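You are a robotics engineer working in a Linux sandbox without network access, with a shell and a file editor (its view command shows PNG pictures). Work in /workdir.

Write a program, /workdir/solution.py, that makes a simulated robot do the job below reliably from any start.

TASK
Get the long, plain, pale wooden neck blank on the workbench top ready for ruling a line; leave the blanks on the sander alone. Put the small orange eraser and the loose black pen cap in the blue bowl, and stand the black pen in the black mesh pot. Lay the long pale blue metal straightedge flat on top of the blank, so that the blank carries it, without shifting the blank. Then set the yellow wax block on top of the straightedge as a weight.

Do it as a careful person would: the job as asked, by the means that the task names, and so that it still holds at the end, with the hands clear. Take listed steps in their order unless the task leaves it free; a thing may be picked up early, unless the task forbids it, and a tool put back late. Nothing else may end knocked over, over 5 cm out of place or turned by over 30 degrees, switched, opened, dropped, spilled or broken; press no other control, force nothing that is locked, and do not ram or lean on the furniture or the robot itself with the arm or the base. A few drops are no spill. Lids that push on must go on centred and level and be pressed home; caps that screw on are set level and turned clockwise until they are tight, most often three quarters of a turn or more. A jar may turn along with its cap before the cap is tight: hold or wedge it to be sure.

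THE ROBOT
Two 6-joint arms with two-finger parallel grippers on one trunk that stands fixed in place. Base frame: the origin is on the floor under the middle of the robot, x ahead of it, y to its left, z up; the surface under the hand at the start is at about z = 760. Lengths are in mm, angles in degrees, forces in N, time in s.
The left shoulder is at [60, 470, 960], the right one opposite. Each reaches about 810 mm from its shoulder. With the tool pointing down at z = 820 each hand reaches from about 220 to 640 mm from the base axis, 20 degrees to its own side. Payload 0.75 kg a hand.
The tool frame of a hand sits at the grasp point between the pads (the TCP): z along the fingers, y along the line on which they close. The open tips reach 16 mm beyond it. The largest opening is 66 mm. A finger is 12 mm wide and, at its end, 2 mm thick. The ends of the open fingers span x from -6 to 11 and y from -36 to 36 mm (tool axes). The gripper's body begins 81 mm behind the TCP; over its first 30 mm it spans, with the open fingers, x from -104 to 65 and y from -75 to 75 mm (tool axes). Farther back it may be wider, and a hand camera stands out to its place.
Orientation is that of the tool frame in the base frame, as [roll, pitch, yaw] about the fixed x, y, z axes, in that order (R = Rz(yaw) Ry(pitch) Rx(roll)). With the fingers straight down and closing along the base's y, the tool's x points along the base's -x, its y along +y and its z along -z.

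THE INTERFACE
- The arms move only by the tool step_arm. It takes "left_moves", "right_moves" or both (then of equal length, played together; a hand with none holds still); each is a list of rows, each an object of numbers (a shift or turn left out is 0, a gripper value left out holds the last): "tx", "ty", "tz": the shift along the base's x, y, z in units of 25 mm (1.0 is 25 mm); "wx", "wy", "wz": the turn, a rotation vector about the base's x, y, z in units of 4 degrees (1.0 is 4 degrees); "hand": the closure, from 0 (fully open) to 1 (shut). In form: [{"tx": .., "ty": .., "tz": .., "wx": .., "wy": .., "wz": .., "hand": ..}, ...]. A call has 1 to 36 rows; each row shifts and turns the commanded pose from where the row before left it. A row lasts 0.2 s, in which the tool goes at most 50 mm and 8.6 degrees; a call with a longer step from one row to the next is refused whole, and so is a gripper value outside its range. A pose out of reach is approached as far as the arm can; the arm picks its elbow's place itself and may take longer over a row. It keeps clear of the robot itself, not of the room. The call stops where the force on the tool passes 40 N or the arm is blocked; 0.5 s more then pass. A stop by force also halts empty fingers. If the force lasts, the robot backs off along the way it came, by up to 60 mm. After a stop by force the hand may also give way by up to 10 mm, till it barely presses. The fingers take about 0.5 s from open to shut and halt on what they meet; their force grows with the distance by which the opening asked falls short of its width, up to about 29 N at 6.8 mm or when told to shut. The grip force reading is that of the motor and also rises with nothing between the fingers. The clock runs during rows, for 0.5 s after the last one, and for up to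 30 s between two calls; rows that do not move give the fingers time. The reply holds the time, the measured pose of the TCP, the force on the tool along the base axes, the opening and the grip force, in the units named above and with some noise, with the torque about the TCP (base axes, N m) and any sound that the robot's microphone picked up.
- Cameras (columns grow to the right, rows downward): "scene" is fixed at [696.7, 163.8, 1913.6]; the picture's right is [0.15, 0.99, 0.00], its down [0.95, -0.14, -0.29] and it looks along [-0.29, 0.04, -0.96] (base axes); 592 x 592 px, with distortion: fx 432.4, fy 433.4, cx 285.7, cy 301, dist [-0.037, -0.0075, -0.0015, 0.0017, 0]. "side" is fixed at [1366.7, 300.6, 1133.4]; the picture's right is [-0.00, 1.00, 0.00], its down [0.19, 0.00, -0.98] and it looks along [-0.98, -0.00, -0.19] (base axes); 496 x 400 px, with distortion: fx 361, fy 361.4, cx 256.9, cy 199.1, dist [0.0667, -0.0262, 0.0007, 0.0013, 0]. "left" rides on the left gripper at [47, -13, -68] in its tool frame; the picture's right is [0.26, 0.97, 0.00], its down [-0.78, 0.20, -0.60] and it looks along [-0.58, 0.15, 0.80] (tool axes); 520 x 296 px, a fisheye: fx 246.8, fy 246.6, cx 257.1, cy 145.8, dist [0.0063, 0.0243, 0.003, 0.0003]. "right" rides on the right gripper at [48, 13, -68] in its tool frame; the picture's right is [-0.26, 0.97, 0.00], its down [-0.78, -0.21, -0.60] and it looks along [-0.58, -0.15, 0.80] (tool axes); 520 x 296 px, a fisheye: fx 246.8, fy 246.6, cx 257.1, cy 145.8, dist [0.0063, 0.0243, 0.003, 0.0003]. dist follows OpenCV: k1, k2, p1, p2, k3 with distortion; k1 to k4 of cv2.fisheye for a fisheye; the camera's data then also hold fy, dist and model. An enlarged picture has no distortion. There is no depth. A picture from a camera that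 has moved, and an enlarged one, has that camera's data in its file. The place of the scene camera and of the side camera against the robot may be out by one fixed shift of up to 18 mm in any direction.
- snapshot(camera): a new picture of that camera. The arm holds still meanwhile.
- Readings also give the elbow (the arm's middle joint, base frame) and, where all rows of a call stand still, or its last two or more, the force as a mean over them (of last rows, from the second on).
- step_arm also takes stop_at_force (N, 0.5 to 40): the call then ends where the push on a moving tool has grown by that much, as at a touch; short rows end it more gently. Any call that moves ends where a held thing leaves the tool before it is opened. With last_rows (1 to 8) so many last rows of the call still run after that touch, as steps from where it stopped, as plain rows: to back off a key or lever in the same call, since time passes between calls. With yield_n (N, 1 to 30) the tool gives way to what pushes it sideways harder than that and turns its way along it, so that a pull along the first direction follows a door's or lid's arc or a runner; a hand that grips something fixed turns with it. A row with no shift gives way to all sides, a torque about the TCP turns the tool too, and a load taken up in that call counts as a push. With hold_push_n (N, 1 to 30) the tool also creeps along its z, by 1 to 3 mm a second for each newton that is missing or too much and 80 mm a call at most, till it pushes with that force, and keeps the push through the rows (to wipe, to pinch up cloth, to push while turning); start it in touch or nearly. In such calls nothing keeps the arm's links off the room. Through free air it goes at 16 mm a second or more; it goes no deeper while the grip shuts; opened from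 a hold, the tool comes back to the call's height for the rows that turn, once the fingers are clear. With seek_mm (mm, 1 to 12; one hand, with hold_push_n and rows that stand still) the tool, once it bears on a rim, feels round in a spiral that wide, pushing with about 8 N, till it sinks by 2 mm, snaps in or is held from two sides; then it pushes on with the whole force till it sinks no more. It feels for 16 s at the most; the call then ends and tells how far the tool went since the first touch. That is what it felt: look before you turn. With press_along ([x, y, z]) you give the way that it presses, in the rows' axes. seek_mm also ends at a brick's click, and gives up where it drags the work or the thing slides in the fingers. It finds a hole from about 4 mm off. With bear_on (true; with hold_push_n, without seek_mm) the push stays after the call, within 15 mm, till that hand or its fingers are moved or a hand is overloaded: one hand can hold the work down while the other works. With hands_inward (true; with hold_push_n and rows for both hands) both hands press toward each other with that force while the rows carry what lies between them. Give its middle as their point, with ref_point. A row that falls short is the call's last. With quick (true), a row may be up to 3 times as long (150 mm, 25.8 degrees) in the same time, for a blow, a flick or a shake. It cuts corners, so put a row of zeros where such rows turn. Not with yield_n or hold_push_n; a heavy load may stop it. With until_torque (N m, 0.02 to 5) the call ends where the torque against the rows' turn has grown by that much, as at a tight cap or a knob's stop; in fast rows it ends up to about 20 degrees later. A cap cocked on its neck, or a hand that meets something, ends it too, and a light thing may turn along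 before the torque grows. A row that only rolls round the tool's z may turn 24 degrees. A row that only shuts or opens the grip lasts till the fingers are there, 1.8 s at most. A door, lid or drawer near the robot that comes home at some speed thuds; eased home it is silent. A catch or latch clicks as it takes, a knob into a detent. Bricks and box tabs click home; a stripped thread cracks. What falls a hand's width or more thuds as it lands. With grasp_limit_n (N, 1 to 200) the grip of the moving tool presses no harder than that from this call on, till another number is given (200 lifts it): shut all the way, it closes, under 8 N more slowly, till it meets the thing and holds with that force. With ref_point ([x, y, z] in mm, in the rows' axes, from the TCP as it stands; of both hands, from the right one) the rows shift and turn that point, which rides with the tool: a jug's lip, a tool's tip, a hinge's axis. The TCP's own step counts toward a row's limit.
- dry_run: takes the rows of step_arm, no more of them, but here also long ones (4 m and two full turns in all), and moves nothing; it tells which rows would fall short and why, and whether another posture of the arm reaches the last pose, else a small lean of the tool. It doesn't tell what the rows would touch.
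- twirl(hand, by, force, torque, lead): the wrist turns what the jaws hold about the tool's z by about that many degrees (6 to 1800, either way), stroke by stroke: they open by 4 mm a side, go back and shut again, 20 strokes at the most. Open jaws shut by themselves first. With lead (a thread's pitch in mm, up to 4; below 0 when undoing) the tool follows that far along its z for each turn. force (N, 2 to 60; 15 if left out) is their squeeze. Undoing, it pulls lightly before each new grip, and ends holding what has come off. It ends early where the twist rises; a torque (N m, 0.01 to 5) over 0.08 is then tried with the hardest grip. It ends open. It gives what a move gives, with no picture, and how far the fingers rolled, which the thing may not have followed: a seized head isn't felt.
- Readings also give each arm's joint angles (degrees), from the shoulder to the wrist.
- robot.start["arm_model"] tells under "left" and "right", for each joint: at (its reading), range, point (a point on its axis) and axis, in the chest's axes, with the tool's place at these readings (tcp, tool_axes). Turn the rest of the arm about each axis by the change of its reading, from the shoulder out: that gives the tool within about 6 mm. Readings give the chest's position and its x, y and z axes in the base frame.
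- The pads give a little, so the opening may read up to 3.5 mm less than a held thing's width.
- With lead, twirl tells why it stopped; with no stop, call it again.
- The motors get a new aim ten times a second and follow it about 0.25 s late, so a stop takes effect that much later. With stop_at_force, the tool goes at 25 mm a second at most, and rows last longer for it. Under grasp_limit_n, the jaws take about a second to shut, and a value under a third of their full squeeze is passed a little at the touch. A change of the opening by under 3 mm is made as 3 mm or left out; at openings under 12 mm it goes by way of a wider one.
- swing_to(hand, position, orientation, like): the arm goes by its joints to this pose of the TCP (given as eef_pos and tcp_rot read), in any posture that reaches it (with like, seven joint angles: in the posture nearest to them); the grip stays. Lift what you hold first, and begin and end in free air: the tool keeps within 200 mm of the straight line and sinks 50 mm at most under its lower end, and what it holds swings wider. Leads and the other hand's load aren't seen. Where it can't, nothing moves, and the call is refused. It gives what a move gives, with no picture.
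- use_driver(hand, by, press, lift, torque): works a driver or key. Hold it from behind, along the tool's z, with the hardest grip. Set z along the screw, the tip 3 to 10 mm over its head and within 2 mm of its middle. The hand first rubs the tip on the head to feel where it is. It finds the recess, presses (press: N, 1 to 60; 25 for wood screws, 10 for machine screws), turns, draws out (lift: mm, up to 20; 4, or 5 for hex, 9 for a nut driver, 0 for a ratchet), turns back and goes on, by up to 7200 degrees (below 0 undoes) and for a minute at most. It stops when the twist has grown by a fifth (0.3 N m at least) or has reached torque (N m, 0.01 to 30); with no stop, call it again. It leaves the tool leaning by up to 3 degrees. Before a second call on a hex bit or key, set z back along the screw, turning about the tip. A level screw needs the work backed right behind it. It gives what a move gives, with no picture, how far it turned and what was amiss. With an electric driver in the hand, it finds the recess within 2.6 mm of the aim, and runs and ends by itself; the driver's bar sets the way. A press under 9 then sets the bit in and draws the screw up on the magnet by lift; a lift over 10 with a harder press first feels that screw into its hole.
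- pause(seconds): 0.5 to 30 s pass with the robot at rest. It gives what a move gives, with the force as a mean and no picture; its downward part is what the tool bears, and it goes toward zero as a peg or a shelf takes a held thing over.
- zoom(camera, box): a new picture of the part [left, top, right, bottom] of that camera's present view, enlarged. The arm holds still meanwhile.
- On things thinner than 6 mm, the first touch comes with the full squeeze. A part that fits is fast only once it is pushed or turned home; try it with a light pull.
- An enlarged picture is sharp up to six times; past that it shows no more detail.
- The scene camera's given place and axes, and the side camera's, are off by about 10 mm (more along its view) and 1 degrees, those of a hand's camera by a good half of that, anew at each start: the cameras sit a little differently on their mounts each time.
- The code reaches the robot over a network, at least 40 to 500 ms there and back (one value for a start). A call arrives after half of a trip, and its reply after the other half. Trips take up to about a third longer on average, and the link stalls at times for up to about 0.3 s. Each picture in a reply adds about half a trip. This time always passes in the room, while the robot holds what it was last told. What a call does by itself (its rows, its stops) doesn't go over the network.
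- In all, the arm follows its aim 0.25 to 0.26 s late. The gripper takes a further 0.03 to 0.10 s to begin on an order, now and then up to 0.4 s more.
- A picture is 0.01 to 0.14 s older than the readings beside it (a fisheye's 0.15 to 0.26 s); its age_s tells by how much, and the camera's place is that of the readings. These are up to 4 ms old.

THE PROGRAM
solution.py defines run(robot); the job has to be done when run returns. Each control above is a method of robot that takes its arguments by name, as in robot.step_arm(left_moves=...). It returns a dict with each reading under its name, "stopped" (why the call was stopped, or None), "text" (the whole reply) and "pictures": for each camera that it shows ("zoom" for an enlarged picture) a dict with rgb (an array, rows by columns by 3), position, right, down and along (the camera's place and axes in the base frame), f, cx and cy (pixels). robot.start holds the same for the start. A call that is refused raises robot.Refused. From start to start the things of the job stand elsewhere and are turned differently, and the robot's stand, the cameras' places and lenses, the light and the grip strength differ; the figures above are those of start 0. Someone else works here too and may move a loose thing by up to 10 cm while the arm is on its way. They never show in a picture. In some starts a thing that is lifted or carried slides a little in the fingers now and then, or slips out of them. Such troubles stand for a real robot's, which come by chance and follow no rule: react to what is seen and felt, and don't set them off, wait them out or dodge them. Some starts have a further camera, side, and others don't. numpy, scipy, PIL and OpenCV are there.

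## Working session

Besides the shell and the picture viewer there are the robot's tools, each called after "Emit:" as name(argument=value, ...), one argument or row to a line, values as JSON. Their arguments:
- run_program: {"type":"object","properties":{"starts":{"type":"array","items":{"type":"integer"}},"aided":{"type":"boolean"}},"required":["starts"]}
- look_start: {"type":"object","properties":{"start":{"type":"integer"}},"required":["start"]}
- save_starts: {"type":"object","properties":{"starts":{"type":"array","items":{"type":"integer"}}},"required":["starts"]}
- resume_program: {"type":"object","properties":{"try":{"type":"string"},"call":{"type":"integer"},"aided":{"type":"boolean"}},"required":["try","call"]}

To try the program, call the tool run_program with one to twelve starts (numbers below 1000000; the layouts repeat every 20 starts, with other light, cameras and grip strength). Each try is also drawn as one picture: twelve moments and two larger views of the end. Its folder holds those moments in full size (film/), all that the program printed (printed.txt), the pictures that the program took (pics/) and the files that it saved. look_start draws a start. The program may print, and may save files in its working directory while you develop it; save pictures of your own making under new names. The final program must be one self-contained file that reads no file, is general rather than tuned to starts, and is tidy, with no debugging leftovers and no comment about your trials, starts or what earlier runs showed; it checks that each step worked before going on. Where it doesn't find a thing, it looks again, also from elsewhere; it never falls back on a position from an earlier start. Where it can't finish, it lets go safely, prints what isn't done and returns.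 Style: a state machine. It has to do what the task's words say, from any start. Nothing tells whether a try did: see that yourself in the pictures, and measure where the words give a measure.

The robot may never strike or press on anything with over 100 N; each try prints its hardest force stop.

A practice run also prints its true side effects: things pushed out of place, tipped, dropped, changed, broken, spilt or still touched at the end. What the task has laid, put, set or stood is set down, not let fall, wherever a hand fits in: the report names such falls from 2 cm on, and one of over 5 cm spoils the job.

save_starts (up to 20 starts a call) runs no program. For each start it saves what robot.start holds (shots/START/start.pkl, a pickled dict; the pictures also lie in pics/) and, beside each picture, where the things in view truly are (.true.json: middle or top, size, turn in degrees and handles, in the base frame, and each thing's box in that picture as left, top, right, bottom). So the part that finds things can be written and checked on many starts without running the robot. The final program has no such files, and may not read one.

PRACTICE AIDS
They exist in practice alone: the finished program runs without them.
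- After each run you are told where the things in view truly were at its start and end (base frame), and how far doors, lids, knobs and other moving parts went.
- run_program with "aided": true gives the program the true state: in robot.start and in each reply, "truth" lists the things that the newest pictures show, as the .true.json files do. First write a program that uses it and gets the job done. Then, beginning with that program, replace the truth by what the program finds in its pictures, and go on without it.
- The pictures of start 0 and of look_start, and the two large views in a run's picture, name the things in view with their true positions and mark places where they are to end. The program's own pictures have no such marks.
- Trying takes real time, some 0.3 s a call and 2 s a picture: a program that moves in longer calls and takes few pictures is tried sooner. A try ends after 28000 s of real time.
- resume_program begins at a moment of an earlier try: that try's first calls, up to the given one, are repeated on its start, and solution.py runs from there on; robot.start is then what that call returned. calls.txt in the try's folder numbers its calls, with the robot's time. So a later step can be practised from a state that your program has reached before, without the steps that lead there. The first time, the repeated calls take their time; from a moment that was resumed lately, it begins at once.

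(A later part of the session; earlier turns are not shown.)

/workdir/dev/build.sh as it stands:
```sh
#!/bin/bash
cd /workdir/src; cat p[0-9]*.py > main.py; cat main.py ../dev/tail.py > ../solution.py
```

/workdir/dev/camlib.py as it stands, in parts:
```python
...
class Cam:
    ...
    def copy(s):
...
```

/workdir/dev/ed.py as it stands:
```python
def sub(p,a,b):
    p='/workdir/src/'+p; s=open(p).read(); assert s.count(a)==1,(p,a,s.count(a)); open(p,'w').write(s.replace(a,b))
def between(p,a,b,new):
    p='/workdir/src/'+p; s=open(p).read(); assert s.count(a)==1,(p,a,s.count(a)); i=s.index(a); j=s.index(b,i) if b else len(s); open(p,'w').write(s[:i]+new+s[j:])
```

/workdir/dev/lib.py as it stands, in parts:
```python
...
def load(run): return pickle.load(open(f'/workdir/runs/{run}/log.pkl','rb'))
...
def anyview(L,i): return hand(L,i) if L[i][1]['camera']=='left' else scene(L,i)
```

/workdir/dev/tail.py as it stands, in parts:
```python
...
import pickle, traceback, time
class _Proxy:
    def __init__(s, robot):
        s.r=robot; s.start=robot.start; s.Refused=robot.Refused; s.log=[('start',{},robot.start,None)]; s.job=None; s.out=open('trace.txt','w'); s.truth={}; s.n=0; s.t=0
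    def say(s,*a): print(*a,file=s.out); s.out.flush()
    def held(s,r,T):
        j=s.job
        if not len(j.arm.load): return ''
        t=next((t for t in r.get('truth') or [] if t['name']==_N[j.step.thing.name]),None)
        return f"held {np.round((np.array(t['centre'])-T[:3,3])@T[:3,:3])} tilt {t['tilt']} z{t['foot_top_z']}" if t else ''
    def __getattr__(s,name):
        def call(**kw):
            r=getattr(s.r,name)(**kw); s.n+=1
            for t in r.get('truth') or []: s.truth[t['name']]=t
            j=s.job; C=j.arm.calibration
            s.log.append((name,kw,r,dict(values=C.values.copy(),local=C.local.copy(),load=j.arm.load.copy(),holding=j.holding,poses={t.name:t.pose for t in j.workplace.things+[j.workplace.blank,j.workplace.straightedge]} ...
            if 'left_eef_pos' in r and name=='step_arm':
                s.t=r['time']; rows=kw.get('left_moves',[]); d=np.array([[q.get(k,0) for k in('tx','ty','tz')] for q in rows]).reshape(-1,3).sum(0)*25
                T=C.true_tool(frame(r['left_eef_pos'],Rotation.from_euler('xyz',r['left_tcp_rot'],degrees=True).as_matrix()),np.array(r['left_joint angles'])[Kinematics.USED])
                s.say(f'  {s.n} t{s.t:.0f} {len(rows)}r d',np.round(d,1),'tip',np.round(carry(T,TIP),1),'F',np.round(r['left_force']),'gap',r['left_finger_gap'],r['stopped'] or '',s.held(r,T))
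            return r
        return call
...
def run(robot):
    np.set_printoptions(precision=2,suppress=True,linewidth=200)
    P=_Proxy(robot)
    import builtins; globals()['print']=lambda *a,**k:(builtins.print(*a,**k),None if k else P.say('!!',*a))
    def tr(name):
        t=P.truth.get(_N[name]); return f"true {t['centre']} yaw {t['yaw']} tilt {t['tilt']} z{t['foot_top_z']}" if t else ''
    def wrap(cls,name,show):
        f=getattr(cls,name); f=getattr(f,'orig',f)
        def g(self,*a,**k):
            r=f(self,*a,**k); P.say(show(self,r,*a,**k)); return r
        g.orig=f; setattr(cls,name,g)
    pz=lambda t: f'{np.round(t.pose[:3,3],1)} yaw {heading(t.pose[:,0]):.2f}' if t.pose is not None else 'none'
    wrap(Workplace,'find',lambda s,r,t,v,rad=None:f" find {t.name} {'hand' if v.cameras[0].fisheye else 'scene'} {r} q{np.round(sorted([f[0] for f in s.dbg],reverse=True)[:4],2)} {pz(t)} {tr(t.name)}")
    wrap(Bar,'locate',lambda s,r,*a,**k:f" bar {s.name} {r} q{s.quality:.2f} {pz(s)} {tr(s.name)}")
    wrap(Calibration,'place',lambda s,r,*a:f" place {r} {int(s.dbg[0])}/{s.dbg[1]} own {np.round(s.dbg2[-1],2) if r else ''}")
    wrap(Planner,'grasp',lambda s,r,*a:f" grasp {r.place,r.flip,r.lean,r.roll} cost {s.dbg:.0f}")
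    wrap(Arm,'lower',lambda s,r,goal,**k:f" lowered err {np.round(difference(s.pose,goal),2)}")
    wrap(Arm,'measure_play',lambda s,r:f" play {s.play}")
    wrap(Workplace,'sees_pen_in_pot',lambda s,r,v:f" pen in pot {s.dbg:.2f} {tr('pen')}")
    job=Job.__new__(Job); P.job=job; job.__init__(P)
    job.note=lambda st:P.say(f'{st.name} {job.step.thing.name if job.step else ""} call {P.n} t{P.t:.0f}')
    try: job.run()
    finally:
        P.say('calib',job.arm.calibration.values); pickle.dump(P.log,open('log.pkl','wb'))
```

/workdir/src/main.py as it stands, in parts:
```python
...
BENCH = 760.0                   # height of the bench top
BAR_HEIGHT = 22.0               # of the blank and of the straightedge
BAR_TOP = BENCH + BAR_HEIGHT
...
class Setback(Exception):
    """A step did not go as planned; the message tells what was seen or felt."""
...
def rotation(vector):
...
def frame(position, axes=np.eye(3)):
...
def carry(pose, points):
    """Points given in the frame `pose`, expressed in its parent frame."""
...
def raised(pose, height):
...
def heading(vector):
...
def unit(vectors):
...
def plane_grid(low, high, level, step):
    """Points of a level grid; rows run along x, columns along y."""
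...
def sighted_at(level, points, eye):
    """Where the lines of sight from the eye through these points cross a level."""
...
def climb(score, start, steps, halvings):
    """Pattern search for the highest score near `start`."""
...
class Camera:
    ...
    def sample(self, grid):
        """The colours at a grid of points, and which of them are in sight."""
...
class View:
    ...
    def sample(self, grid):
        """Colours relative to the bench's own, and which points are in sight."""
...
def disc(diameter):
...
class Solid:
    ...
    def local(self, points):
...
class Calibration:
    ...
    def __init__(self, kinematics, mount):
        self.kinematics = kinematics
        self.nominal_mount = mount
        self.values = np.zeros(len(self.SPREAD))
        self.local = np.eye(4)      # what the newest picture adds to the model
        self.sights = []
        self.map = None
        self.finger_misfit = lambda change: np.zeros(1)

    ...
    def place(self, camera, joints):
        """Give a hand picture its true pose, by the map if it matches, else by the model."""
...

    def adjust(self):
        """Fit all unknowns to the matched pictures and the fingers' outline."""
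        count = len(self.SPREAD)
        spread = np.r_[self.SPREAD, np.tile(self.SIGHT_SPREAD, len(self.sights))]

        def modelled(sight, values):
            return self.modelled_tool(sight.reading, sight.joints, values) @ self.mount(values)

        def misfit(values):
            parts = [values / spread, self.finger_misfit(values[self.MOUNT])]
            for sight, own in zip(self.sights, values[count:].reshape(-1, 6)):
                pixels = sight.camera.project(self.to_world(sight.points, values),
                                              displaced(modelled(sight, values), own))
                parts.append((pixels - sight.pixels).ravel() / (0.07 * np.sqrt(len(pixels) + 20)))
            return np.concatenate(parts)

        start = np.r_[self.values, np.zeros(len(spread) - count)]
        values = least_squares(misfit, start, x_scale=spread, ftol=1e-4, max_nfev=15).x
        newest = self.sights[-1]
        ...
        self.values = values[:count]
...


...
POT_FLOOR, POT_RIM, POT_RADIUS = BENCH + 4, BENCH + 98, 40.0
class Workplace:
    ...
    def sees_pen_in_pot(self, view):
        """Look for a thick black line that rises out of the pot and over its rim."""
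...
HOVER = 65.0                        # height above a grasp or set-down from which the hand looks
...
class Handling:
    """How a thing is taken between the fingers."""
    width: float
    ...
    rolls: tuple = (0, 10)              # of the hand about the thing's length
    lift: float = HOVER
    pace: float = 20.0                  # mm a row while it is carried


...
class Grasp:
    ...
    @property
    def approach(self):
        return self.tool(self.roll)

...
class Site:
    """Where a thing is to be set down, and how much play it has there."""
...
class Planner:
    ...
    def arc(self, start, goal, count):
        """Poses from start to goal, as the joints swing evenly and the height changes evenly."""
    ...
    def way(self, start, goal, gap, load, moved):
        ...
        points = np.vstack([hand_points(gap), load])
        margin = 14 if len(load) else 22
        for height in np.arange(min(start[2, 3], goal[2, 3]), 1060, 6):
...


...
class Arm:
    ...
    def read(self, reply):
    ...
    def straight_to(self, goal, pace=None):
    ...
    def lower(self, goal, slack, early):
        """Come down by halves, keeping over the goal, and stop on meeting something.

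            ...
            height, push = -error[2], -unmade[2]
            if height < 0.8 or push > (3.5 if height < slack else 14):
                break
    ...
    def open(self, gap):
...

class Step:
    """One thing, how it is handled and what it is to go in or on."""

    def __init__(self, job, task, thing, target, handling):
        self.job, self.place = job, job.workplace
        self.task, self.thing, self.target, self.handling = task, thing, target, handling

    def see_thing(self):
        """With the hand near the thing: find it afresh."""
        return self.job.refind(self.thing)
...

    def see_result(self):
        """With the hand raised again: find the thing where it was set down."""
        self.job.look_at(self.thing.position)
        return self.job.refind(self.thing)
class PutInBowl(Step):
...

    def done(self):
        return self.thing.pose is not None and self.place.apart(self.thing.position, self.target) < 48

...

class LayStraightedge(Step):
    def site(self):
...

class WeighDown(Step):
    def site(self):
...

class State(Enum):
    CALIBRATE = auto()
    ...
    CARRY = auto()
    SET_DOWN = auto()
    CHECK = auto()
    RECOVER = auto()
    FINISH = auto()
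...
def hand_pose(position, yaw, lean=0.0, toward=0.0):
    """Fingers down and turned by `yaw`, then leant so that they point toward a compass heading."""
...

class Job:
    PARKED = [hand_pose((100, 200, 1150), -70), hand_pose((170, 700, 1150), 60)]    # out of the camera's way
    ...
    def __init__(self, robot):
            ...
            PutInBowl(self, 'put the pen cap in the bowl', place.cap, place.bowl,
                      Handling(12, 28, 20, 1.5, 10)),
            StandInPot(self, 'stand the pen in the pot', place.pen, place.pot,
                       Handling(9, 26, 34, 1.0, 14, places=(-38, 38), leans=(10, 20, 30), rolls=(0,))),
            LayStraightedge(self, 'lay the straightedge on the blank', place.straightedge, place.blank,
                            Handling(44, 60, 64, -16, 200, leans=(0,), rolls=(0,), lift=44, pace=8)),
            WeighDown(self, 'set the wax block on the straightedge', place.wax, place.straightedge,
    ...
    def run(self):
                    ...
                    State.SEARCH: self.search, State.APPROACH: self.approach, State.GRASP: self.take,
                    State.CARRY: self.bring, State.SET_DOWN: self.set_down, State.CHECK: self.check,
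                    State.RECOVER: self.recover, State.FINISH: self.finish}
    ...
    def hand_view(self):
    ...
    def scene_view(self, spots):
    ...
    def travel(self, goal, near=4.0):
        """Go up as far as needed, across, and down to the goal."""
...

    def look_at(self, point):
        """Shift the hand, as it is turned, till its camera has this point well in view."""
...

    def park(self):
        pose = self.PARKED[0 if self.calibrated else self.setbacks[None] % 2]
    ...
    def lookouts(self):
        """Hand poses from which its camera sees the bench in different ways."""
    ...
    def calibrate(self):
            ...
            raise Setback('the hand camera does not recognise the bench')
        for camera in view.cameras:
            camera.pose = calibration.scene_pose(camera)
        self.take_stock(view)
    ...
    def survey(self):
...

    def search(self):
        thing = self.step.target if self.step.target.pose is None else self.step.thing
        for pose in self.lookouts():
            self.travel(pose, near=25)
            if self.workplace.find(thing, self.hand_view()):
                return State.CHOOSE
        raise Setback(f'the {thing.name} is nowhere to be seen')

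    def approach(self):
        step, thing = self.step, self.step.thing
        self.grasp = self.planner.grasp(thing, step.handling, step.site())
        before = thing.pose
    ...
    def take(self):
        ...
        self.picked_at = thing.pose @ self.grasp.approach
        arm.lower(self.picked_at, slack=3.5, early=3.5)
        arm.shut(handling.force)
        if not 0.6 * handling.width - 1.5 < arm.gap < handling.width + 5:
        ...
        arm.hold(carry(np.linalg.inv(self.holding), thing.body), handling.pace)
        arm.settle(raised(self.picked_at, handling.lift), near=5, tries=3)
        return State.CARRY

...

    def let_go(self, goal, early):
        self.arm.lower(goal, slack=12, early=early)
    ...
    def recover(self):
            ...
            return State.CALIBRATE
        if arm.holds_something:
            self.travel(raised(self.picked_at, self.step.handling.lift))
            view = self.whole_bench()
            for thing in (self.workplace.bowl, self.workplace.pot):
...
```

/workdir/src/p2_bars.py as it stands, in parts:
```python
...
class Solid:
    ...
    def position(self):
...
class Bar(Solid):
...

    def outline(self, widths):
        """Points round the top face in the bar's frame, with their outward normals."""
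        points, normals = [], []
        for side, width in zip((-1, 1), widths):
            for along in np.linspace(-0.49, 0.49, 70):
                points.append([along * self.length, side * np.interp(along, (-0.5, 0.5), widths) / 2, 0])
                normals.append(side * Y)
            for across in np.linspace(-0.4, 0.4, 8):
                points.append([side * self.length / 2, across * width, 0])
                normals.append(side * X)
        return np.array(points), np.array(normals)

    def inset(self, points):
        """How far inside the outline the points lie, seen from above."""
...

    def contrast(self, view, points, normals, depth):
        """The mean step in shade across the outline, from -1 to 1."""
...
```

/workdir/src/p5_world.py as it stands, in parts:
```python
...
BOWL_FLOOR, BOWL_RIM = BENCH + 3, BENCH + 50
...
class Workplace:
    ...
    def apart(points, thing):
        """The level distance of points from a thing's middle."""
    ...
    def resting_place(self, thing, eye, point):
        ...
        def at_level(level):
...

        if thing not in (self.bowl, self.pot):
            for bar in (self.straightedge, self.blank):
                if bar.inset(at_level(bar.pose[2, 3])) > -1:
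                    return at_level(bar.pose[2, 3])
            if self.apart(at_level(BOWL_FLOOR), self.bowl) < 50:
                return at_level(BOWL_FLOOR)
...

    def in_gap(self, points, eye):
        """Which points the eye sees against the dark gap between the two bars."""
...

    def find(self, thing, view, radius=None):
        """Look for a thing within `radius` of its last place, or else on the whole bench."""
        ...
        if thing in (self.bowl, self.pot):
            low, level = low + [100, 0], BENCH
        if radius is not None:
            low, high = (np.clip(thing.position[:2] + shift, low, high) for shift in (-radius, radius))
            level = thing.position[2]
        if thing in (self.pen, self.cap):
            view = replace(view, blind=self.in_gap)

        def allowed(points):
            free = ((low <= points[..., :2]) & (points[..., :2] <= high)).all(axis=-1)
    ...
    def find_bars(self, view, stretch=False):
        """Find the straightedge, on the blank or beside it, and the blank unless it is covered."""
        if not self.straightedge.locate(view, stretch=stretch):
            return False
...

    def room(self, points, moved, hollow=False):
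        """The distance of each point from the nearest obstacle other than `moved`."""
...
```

```bash
cd /workdir/dev; cat > e_.py <<'EOF'
from ed import *
# bars
between('p2_bars.py','    def outline(self, widths):','    def inset(','''    def outline(self, widths):
        """Points round the top face in the bar's frame, with their outward normals."""
        points, normals = [], []
        for side, width in zip((-1, 1), widths):
            for along in np.linspace(-0.49, 0.49, 70):
                points.append([along * self.length, side * np.interp(along, (-0.5, 0.5), widths) / 2, 0])
                normals.append(side * Y)
            for across in np.linspace(-0.4, 0.4, 12):
                points.append([side * self.length / 2, across * width, 0])
                normals.append(side * X)
        return np.array(points), np.array(normals)

''')
between('p2_bars.py','    def contrast(',None,'''    def contrast(self, view, pose, points, normals, depth):
        """The mean step in shade, from -1 to 1, across the outline and the foot of a blue side."""
        points, normals = carry(pose, points), normals @ pose[:3, :3].T
        foot = (((view.eye - points) * normals).sum(axis=1) > 0) & (self.blueness > 0)
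        points, normals = np.vstack([points, points[foot] - BAR_HEIGHT * Z]), np.vstack([normals, normals[foot]])
        shade, seen = self.shade(view, points + depth * np.array([-1, -0.5, 0.5, 1])[:, None, None] * normals)
        seen = seen.all(axis=0)
        step = (shade[:2].mean(axis=0) - shade[2:].mean(axis=0)) / 0.25
        return np.tanh(step) @ seen / max(seen.sum(), 0.75 * len(seen))

    def candidates(self, view):
        """The most likely (x, y, yaw) anywhere in front of the arm."""
        step, yaws = 4.0, np.arange(70, 110.1, 0.7)
        grid = plane_grid((100, -400), (800, 1200), BAR_TOP, step)
        shade, seen = self.shade(view, grid)
        seen = cv2.erode(seen.astype(np.uint8), disc(5))
        slopes = [np.tanh(slope / 0.06) * seen for slope in np.gradient(cv2.GaussianBlur(shade, (0, 0), 1))]
        points, normals = self.outline([np.mean(self.widths)] * 2)
        half = np.array([0.25, 0.52]) * self.length // step
        scores = np.zeros((len(yaws), *shade.shape))
        for score, yaw in zip(scores, yaws):
            turn = rotation(yaw * Z)[:2]
            cells = tuple(np.round(points @ turn.T / step + half).astype(int).T)
            for slope, weights in zip(slopes, turn @ normals.T):
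                kernel = np.zeros((2 * half + 1).astype(int), np.float32)
                np.add.at(kernel, cells, -weights)
                score += cv2.filter2D(slope, -1, kernel, borderType=cv2.BORDER_CONSTANT)
        for _ in range(3):
            turn, i, j = np.unravel_index(scores.argmax(), scores.shape)
            yield [*grid[i, j, :2], yaws[turn]]
            scores[:, max(i - 6, 0):i + 7] = 0

    def fit(self, view, guess, level, stretch):
        """Refine (x, y, yaw); `stretch` leaves the picture's scale free. Gives quality, pose and widths."""
        def placed(values):
            return frame([*values[:2], level], rotation(values[2] * Z))

        fits = []
        for widths in {self.widths, self.widths[::-1]}:
            points, normals = self.outline(widths)

            def score(values, depth):
                return self.contrast(view, placed(values), points * values[3], normals, depth)

            values = np.array([*guess, 1.0])
            for depth in (10, 5, 2.5):
                slides = np.outer(np.arange(-16, 17) * depth / 2, [*placed(values)[:2, 0], 0, 0])
                values = max(values + slides, key=lambda values: score(values, depth))
                steps = np.array([0.4, 0.8, 0.06, 0.002 * stretch]) * depth
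                values, top = climb(lambda values: score(values, depth), values, steps, 3)
            fits.append(((score(values, 5) + top) / 2, placed(values), widths))
        quality, pose, widths = max(fits, key=lambda fit: fit[0])
        colours, seen = view.sample(carry(pose, plane_grid((-380, -12), (381, 13), 0, 12.0)))
        tint = np.tanh((np.log(colours[..., 2] / colours[..., 0]) - 0.08) / 0.05) * seen
        self.tint = tint.mean()
        return quality + 0.3 * min(np.sign(self.blueness) * tint.mean(), 0), pose, widths

    def locate(self, view, support=None, stretch=False):
        """Find the bar, on the bench or on the bar `support`, and tell whether that succeeded."""
        guesses = list(self.candidates(view))
        if self.pose is not None:
            guesses.append([*sighted_at(BAR_TOP, self.position, view.eye)[:2], heading(self.pose[:, 0])])
        fits = []
        for *point, yaw in guesses:
            middle = sighted_at(BAR_TOP + BAR_HEIGHT, np.r_[point, BAR_TOP], view.eye)
            if support is None or support.pose is None or support.inset(middle) < 0:
                middle = np.r_[point, BAR_TOP]
            fits.append(self.fit(view, [*middle[:2], yaw], middle[2], stretch))
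        quality, pose, widths = max(fits, key=lambda fit: fit[0])
        self.quality = quality; self.dbg = fits
        if quality > 0.4:
            self.pose, self.widths = pose, widths
        return quality > 0.4


''')
between('p5_world.py','        if not self.straightedge.locate(view, stretch=stretch):','    def room(','''        if not self.straightedge.locate(view, self.blank, stretch):
            return False
        return self.blank_covered or self.blank.locate(view, stretch=stretch)

    @property
    def blank_covered(self):
        return self.straightedge.pose is not None and self.straightedge.position[2] > BAR_TOP + 10

''')
# things
between('p5_world.py','''        if thing not in (self.bowl, self.pot):
            for bar''','''            if self.apart(at_level(BOWL''','''        if thing not in (self.bowl, self.pot):
            for bar in (self.straightedge, self.blank):
                if bar.inset(at_level(bar.position[2])) > -3 or bar.inset(at_level(BENCH)) > -2:
                    return at_level(bar.position[2])
''')
between('p5_world.py','    def in_gap(','    def find(','''    def blind_spots(self, points, eye):
        """Which points the eye sees against the dark gap between the bars or behind the bowl's wall."""
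        insets = np.array([bar.inset(sighted_at(BAR_TOP, points, eye)) for bar in (self.blank, self.straightedge)])
        in_gap = (insets.max(axis=0) < 1.5) & (insets.sum(axis=0) > -40)
        at_rim = self.apart(sighted_at(BOWL_RIM, points, eye), self.bowl)
        return in_gap | ((self.apart(points, self.bowl) < 50) & (at_rim > 52))

''')
sub('p5_world.py','''        if thing in (self.pen, self.cap):
            view = replace(view, blind=self.in_gap)

''','\n')
sub('p5_world.py','''            low, level = low + [100, 0], BENCH
''','''            low, level = low + [100, 0], BENCH
        else:
            view = replace(view, blind=self.blind_spots)
''')
EOF
python e_.py; ./build.sh; cat > rb.py <<'EOF'
"""replay all bar finds"""
from lib import *
import time
for run in sys.argv[1:]:
    L=load(run); o=[]; first=True; cnt=0
    for i,(n,k,r,_) in enumerate(L):
        if n=='snapshot' and k['camera']=='scene':
            T={t['name']:t for t in r.get('truth') or []}
            if 'straightedge' not in T or len(L[i][3]['load']): continue
            cnt+=1
            if cnt in (2,) or len(o)>7: continue
            arm,W,v=anyview(L,i); t0=time.time()
            ok=W.find_bars(v,stretch=W.blank.pose is None); se,bl=W.straightedge,W.blank
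            def d(b,nm):
                if not hasattr(b,'dbg') or nm not in T: return '-'
                f=sorted(b.dbg,key=lambda f:-f[0]); oth=max([q for q,p,_ in f if abs(p[0,3]-f[0][1][0,3])>4],default=0); e=b.position-T[nm]['centre']
                return f'{f[0][0]:.2f}/{oth:.2f}({e[0]:.0f},{e[1]:.0f},{e[2]-11:.0f})'
            o.append(f"{i}{'' if ok else 'X'} {d(se,'straightedge')} {d(bl,'long neck blank')}")
    print(run[4:],' | '.join(o),round(time.time()-t0,1))
EOF
python rb.py 011_start{22,23,24,25} > /tmp/o1 & python rb.py 011_start{26,28,30,31} > /tmp/o2; wait; cat /tmp/o1 /tmp/o2
```

```text
start22 4 0.76/0.34(-5,9,0) 0.89/0.42(-7,10,0) | 84 0.75/0.34(-1,-4,0) 0.91/0.37(-1,-3,0) | 160 0.75/0.33(-3,-8,0) 0.89/0.33(-3,-6,0) | 168 0.75/0.34(-4,-9,0) 0.90/0.46(-5,-7,0) | 188 0.78/0.36(-5,-8,0) - | 215 0.65/0.33(-3,-11,0) - | 223 0.76/0.37(-3,-9,0) - | 225 0.66/0.33(-2,-13,0) - 1.0
start23 4 0.95/0.17(11,26,0) 0.95/0.42(12,28,0) | 128 0.95/0.31(-2,2,0) 0.94/0.47(-2,3,0) | 148 0.96/0.27(-3,2,0) - | 185 0.87/0.20(-1,2,0) - 0.9
start24 3 0.98/0.42(17,-12,0) 0.86/0.50(16,-11,0) | 59 0.97/0.42(-2,-1,0) 0.87/0.54(-1,0,0) | 65 0.99/0.38(-2,-1,0) 0.95/0.50(-1,-1,0) | 144 0.99/0.37(-2,0,0) 0.95/0.49(-2,-0,0) | 152 0.95/0.54(-2,0,0) 0.83/0.61(-1,0,0) | 176 0.88/0.52(-2,0,0) - | 208 0.86/0.40(-1,-3,0) - 0.9
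start25 3 0.99/0.38(-8,-33,0) 0.89/0.43(-8,-31,0) | 109 0.94/0.36(-7,5,0) 0.86/0.52(-7,6,0) | 128 0.93/0.38(-6,8,0) 0.85/0.40(-7,9,0) | 146 0.93/0.36(-5,12,0) 0.86/0.34(-6,11,0) | 164 0.93/0.39(-3,13,0) 0.85/0.54(-5,13,0) | 204 0.96/0.34(-5,2,0) 0.82/0.52(-6,5,0) | 227 0.87/0.40(-9,-2,0) - | 258 0.81/0.40(-9,0,0) - 0.9
start26 3 0.73/0.31(-5,-3,0) 0.91/0.47(-4,-2,0) | 75 0.74/0.33(-5,2,0) 0.95/0.45(-4,3,0) | 95 0.72/0.36(-8,1,0) 0.90/0.46(-8,0,0) | 164 0.73/0.17(-8,-3,0) 0.92/0.44(-8,-1,0) | 169 0.72/0.16(-9,-3,0) 0.91/0.43(-8,-1,0) | 180 0.73/0.34(-8,-1,0) 0.94/0.44(-7,0,0) | 188 0.72/0.19(-8,-3,0) 0.92/0.43(-8,-1,0) | 212 0.83/0.25(-6,-3,0) - 0.6
start28 3 0.95/0.30(14,12,0) 0.91/0.36(14,9,0) | 125 0.96/0.29(-7,-1,0) 0.91/0.51(-8,-1,0) | 148 0.95/0.21(-7,-3,0) - | 167 0.96/0.24(-5,-3,0) - | 200 0.87/0.25(-5,-5,0) - 0.8
start30 3 0.99/0.41(-9,4,0) 0.92/0.33(-8,2,0) | 131 1.00/0.38(2,2,0) 0.96/0.29(1,1,0) | 139 0.99/0.35(1,2,0) 0.92/0.45(1,2,0) | 153 1.00/0.37(1,1,0) 0.97/0.27(1,1,0) | 161 1.00/0.36(0,1,0) 0.93/0.32(1,2,0) | 169 1.00/0.36(1,1,0) 0.96/0.28(1,0,0) | 177 1.00/0.37(-0,1,0) 0.94/0.34(1,1,0) | 185 1.00/0.36(1,1,0) 0.96/0.28(1,0,0) 2.1
start31 3 0.99/0.37(-7,4,0) 0.89/0.41(-8,4,0) | 44 0.99/0.41(3,-4,0) 0.91/0.36(1,-4,0) | 146 0.98/0.33(2,-2,0) 0.89/0.50(1,-2,0) | 166 0.93/0.56(2,-3,0) - | 198 0.90/0.52(2,-4,0) - 0.9
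```

```bash
cd /workdir/dev; cat > e_.py <<'EOF'
from ed import *
# calibration: fixed map
sub('p4_calib.py','''        self.values = np.zeros(len(self.SPREAD))
''','''        self.values = np.zeros(len(self.SPREAD))
        self.expected, self.spread = self.values.copy(), self.SPREAD.astype(float)
''')
sub('p4_calib.py','''    def adjust(self):''','''    def fix_map(self):
        """Keep the map where it is from now on, so that places seen at different times agree."""
        self.expected[self.SCENE], self.spread[self.SCENE] = self.values[self.SCENE], 0.001

    def adjust(self):''')
sub('p4_calib.py','''        spread = np.r_[self.SPREAD, np.tile(self.SIGHT_SPREAD, len(self.sights))]
''','''        spread = np.r_[self.spread, np.tile(self.SIGHT_SPREAD, len(self.sights))]
        nothing = np.zeros(len(spread) - count)
''')
sub('p4_calib.py','''[values / spread, self.finger''','''[(values - np.r_[self.expected, nothing]) / spread, self.finger''')
sub('p4_calib.py','''        start = np.r_[self.values, np.zeros(len(spread) - count)]
        values = least_squares(misfit, start,''','''        values = least_squares(misfit, np.r_[self.values, nothing],''')
sub('p8_job.py','''        for camera in view.cameras:
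''','''        calibration.fix_map()
        for camera in view.cameras:
''')
# lowering
sub('p7_arm.py','''    @property
    def holds_something(self):''','''    @property
    def give(self):
        """How many mm the soft joints yield to a newton that pushes the tool up."""
        return 0.1 + (np.linalg.norm(self.pose[:2, 3] - self.kinematics.shoulder[:2]) / 490)**2

    @property
    def holds_something(self):''')
sub('p7_arm.py','''push > (3.5 if height < slack else 14):''','''push > 1.5 + self.give * (3.5 if height < slack else 10):''')
sub('p6_plan.py','''    lift: float = HOVER
''','''    touch: float = 0.0                  # how much deeper the fingertips feel for what it rests on
    lift: float = HOVER
''')
between('p6_plan.py','''        margin = 14 if len(load) else 22''',None,'''        for margin in (14 if len(load) else 22, 6, 0):
            for height in np.arange(min(start[2, 3], goal[2, 3]), max(start[2, 3], goal[2, 3], 1030) + 6, 6):
                poses = self.arc(*(raised(pose, max(height - pose[2, 3], 0)) for pose in (start, goal)), 40)
                if self.workplace.room(np.vstack([carry(pose, points) for pose in poses]), moved).min() > margin:
                    return poses
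        return poses


''')
sub('p8_job.py','''        arm.lower(self.picked_at, slack=3.5, early=3.5)
''','''        arm.lower(raised(self.picked_at, -handling.touch), slack=handling.touch + 4, early=handling.touch + 4)
''')
sub('p8_job.py','Handling(12, 28, 20, 1.5, 10)','Handling(12, 27, 20, 0.5, 10, touch=3.5)')
sub('p8_job.py','Handling(9, 26, 34, 1.0, 14, places=(-38, 38), leans=(10, 20, 30), rolls=(0,))','Handling(9, 26, 34, 0.5, 14, places=(-38, 38), leans=(10, 20, 30), rolls=(0,), touch=3.5)')
# pen in the pot
between('p8_job.py','''    def see_result(self):
        """The pen shows''','''    def done(self):
        return self.place.pen_in_pot''','''    def see_in_pot(self):
        """Look over the pot's rim, from up to three sides."""
        self.place.pen_in_pot = True
        outward = heading(self.target.position - self.job.arm.kinematics.shoulder)
        for toward in outward + np.array([0, 35, -35]):
            self.job.look_at(np.r_[self.target.position[:2], POT_RIM + 10], hand_pose(0, toward, 30, toward))
            if self.place.sees_pen_in_pot(self.job.hand_view()):
                return True
        self.place.pen_in_pot = False
        return False

    def see_result(self):
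        """The pen shows in the pot or, black against black, it lies nowhere round the standing pot."""
        self.thing.pose, before = None, self.target.position
        if not self.see_in_pot():
            self.place.pen_in_pot = True
            self.job.survey()
            self.place.pen_in_pot &= self.place.apart(before, self.target) < 20
        return self.place.pen_in_pot

    def search(self):
        return (self.target.pose is not None and self.see_in_pot()) or super().search()

''')
sub('p8_job.py','''    def see_thing(self):
        """With the hand near''','''    def search(self):
        """Look for the thing or the target, whichever is missing, with the hand camera."""
        missing = self.target if self.target.pose is None else self.thing
        for pose in self.job.lookouts():
            self.job.travel(pose, near=25)
            if self.place.find(missing, self.job.hand_view()):
                return True
        return False

    def see_thing(self):
        """With the hand near''')
between('p8_job.py','''        thing = self.step.target if self.step.target.pose is None''','    def approach(self):','''        if not self.step.search():
            raise Setback(f'the {self.step.thing.name} or the {self.step.target.name} is nowhere to be seen')
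        return State.CHOOSE

''')
between('p8_job.py','    def look_at(self, point):','    def park(self):','''    def look_at(self, point, turned_as):
        """Move the hand, turned as in the given pose, till its camera has this point well in view."""
        self.travel(frame(point + 10 * Z, turned_as[:3, :3]) @ frame([10, 0, -HOVER - 30]), near=12)

''')
s=open('/workdir/src/p8_job.py').read().replace('self.job.look_at(self.thing.position)','self.job.look_at(self.thing.position, self.job.arm.pose)'); open('/workdir/src/p8_job.py','w').write(s)
# straightedge
between('p8_job.py','class LayStraightedge(Step):','class WeighDown','''class BarStep(Step):
    """The bars are too long for the hand camera: it places the hand, and the scene camera the bars."""

    def see_thing(self):
        self.job.hand_view()
        return self.place.find_bars(self.job.scene_view([]))

    see_result = see_thing


class MakeRoom(BarStep):
    """Needed only where the straightedge lies so near the blank that no finger fits in between."""

    after_grasp = State.SWING

    def offset(self):
        """How far the straightedge's middle lies aside of the blank's."""
        return self.target.local(self.thing.position)[1]

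    def site(self):
        """Swung about the end that lies beside the blank, so that the middle moves away from it."""
        along = np.sign(self.thing.local(self.target.position)[0]) * self.thing.length / 2
        pivot = carry(self.thing.pose, along * X)
        away = np.sign(self.offset()) * (70 - abs(self.offset())) * self.target.pose[:3, 1]
        middle = pivot + unit(self.thing.position + away - pivot) * abs(along)
        return Site(np.r_[middle[:2], BENCH], (heading((pivot - middle) / along),), (0,) * 6, hover=self.handling.lift)

    def done(self):
        return self.thing.pose is None or self.place.blank_covered or abs(self.offset()) > 62


class LayStraightedge(BarStep):
    def site(self):
        along = np.clip(self.target.local(self.thing.position)[0], -90, 90)
        return Site(carry(self.target.pose, along * X), (heading(self.target.pose[:, 0]),), (0,) * 6, hover=20)

    def see_target(self):
        """The blank is hidden under the straightedge now; the hand camera checks where the hand is."""
        self.job.hand_view()
        return True

    def done(self):
        if not self.place.blank_covered:
            return False
        ends = carry(self.target.pose, np.outer((-0.5, 0.5), self.target.length * X))
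        return np.abs(self.thing.local(ends)[:, 1]).max() < 11


''')
sub('p8_job.py','''    """One thing, how it is handled and what it is to go in or on."""
''','''    """One thing, how it is handled and what it is to go in or on."""

    after_grasp = State.CARRY
''')
s=open('/workdir/src/p8_job.py').read(); i=s.index('class State(Enum):'); j=s.index('class Job:'); blk=s[i:j]; s=s[:i]+s[j:]
blk=blk.replace("    SET_DOWN = auto()\n","    SET_DOWN = auto()\n    SWING = auto()\n")
s=s.replace('class Step:',blk+'class Step:'); open('/workdir/src/p8_job.py','w').write(s)
sub('p8_job.py','''            LayStraightedge(self, 'lay''','''            MakeRoom(self, 'make room beside the straightedge', place.straightedge, place.blank,
                     Handling(44, 66, 66, -16, 200, places=(-450, 450), leans=(0,), rolls=(0,), lift=12, pace=6)),
            LayStraightedge(self, 'lay''')
sub('p8_job.py','lift=44, pace=8','lift=42, pace=9')
sub('p8_job.py','State.CHECK: self.check,','State.SWING: self.swing, State.CHECK: self.check,')
sub('p8_job.py','''near=5, tries=3)
        return State.CARRY''','''near=5, tries=3)
        return self.step.after_grasp''')
sub('p8_job.py','''    def let_go(self''','''    def swing(self):
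        """Draw the raised end of the straightedge aside while its other end rests on the bench."""
        site = self.step.site()
        goal = frame(site.middle + BAR_HEIGHT * Z, rotation(site.yaws[0] * Z)) @ self.holding
        self.arm.straight_to(raised(goal, site.hover))
        self.let_go(goal, early=np.inf)
        return State.SURVEY

    def let_go(self''')
sub('p8_job.py','''        if arm.holds_something:
            self.travel(raised(self.picked_at, self.step.handling.lift))
            view''','''        if arm.holds_something and self.step.after_grasp is State.SWING:
            self.let_go(raised(arm.pose, -self.step.handling.lift), early=np.inf)
        if arm.holds_something:
            self.travel(raised(self.picked_at, self.step.handling.lift))
            view''')
EOF
python e_.py; python - <<'EOF'
s=open('/workdir/dev/tail.py').read()
s=s.replace("""        def call(**kw):
            r=getattr(s.r,name)(**kw); s.n+=1""","""        def call(**kw):
            if name=='step_arm' and s.drop and 'left_moves' in kw and len(s.job.arm.load) and s.job.step.thing.name==s.drop[0] and s.state==s.drop[1] and len(kw['left_moves'])>s.drop[3]:
                rows=kw['left_moves']; k=max(1,int(round(s.drop[2]*(len(rows)-3)))); s.say('## drop',s.drop,k,len(rows)); s.drop=None
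                call(left_moves=rows[:k]+[{'tx':0}]*2); call(left_moves=[{'hand':0.0},{'tx':0}]); r=dict(call(left_moves=[{'hand':1.0},{'tx':0}])); r['stopped']='test drop'; return r
            r=getattr(s.r,name)(**kw); s.n+=1""")
s=s.replace("s.n=0; s.t=0","s.n=0; s.t=0; s.state=''; s.drop=DROPS(robot.start)")
s=s.replace("job.note=lambda st:P.say(","job.note=lambda st:setattr(P,'state',st.name) or P.say(")
s=s.replace("class _Proxy:","exec(_DROPS)\nclass _Proxy:")
open('/workdir/dev/tail.py','w').write(s)
EOF
cat > build.sh <<'EOF'
#!/bin/bash
cd /workdir/src; cat p[0-9]*.py > main.py; (cat main.py; echo; cat ../dev/drops.py; grep -v '^exec(_DROPS)' ../dev/tail.py) > ../solution.py
EOF
cat > drops.py <<'EOF'
def DROPS(start):
    import os
    f='/tmp/drop_counter'; 
    k=int(abs(start['left_eef_pos'][0]*10+start['right_eef_pos'][1]*10+start['left_force'][0]*10))
    return ('straightedge','CARRY',[0.35,0.42,0.5,0.58,0.66][k%5],10)
EOF
sed -i '/import os/d;/drop_counter/d' drops.py; ./build.sh; cd ..; python -c "import solution"; python - <<'EOF'
import pickle
for s in list(range(20))+list(range(100,120)):
    st=pickle.load(open(f'/workdir/shots/{s}/start.pkl','rb')); print(s,int(abs(st['left_eef_pos'][0]*10+st['right_eef_pos'][1]*10+st['left_force'][0]*10))%5,end='; ')
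EOF
```

```text
0 1; 1 1; 2 4; 3 0; 4 3; 5 1; 6 1; 7 2; 8 0; 9 0; 10 1; 11 3; 12 0; 13 1; 14 2; 15 2; 16 0; 17 0; 18 4; 19 0; 100 4; 101 0; 102 3; 103 2; 104 0; 105 0; 106 1; 107 3; 108 4; 109 1; 110 1; 111 0; 112 0; 113 3; 114 2; 115 3; 116 3; 117 4; 118 1; 119 1; 
```

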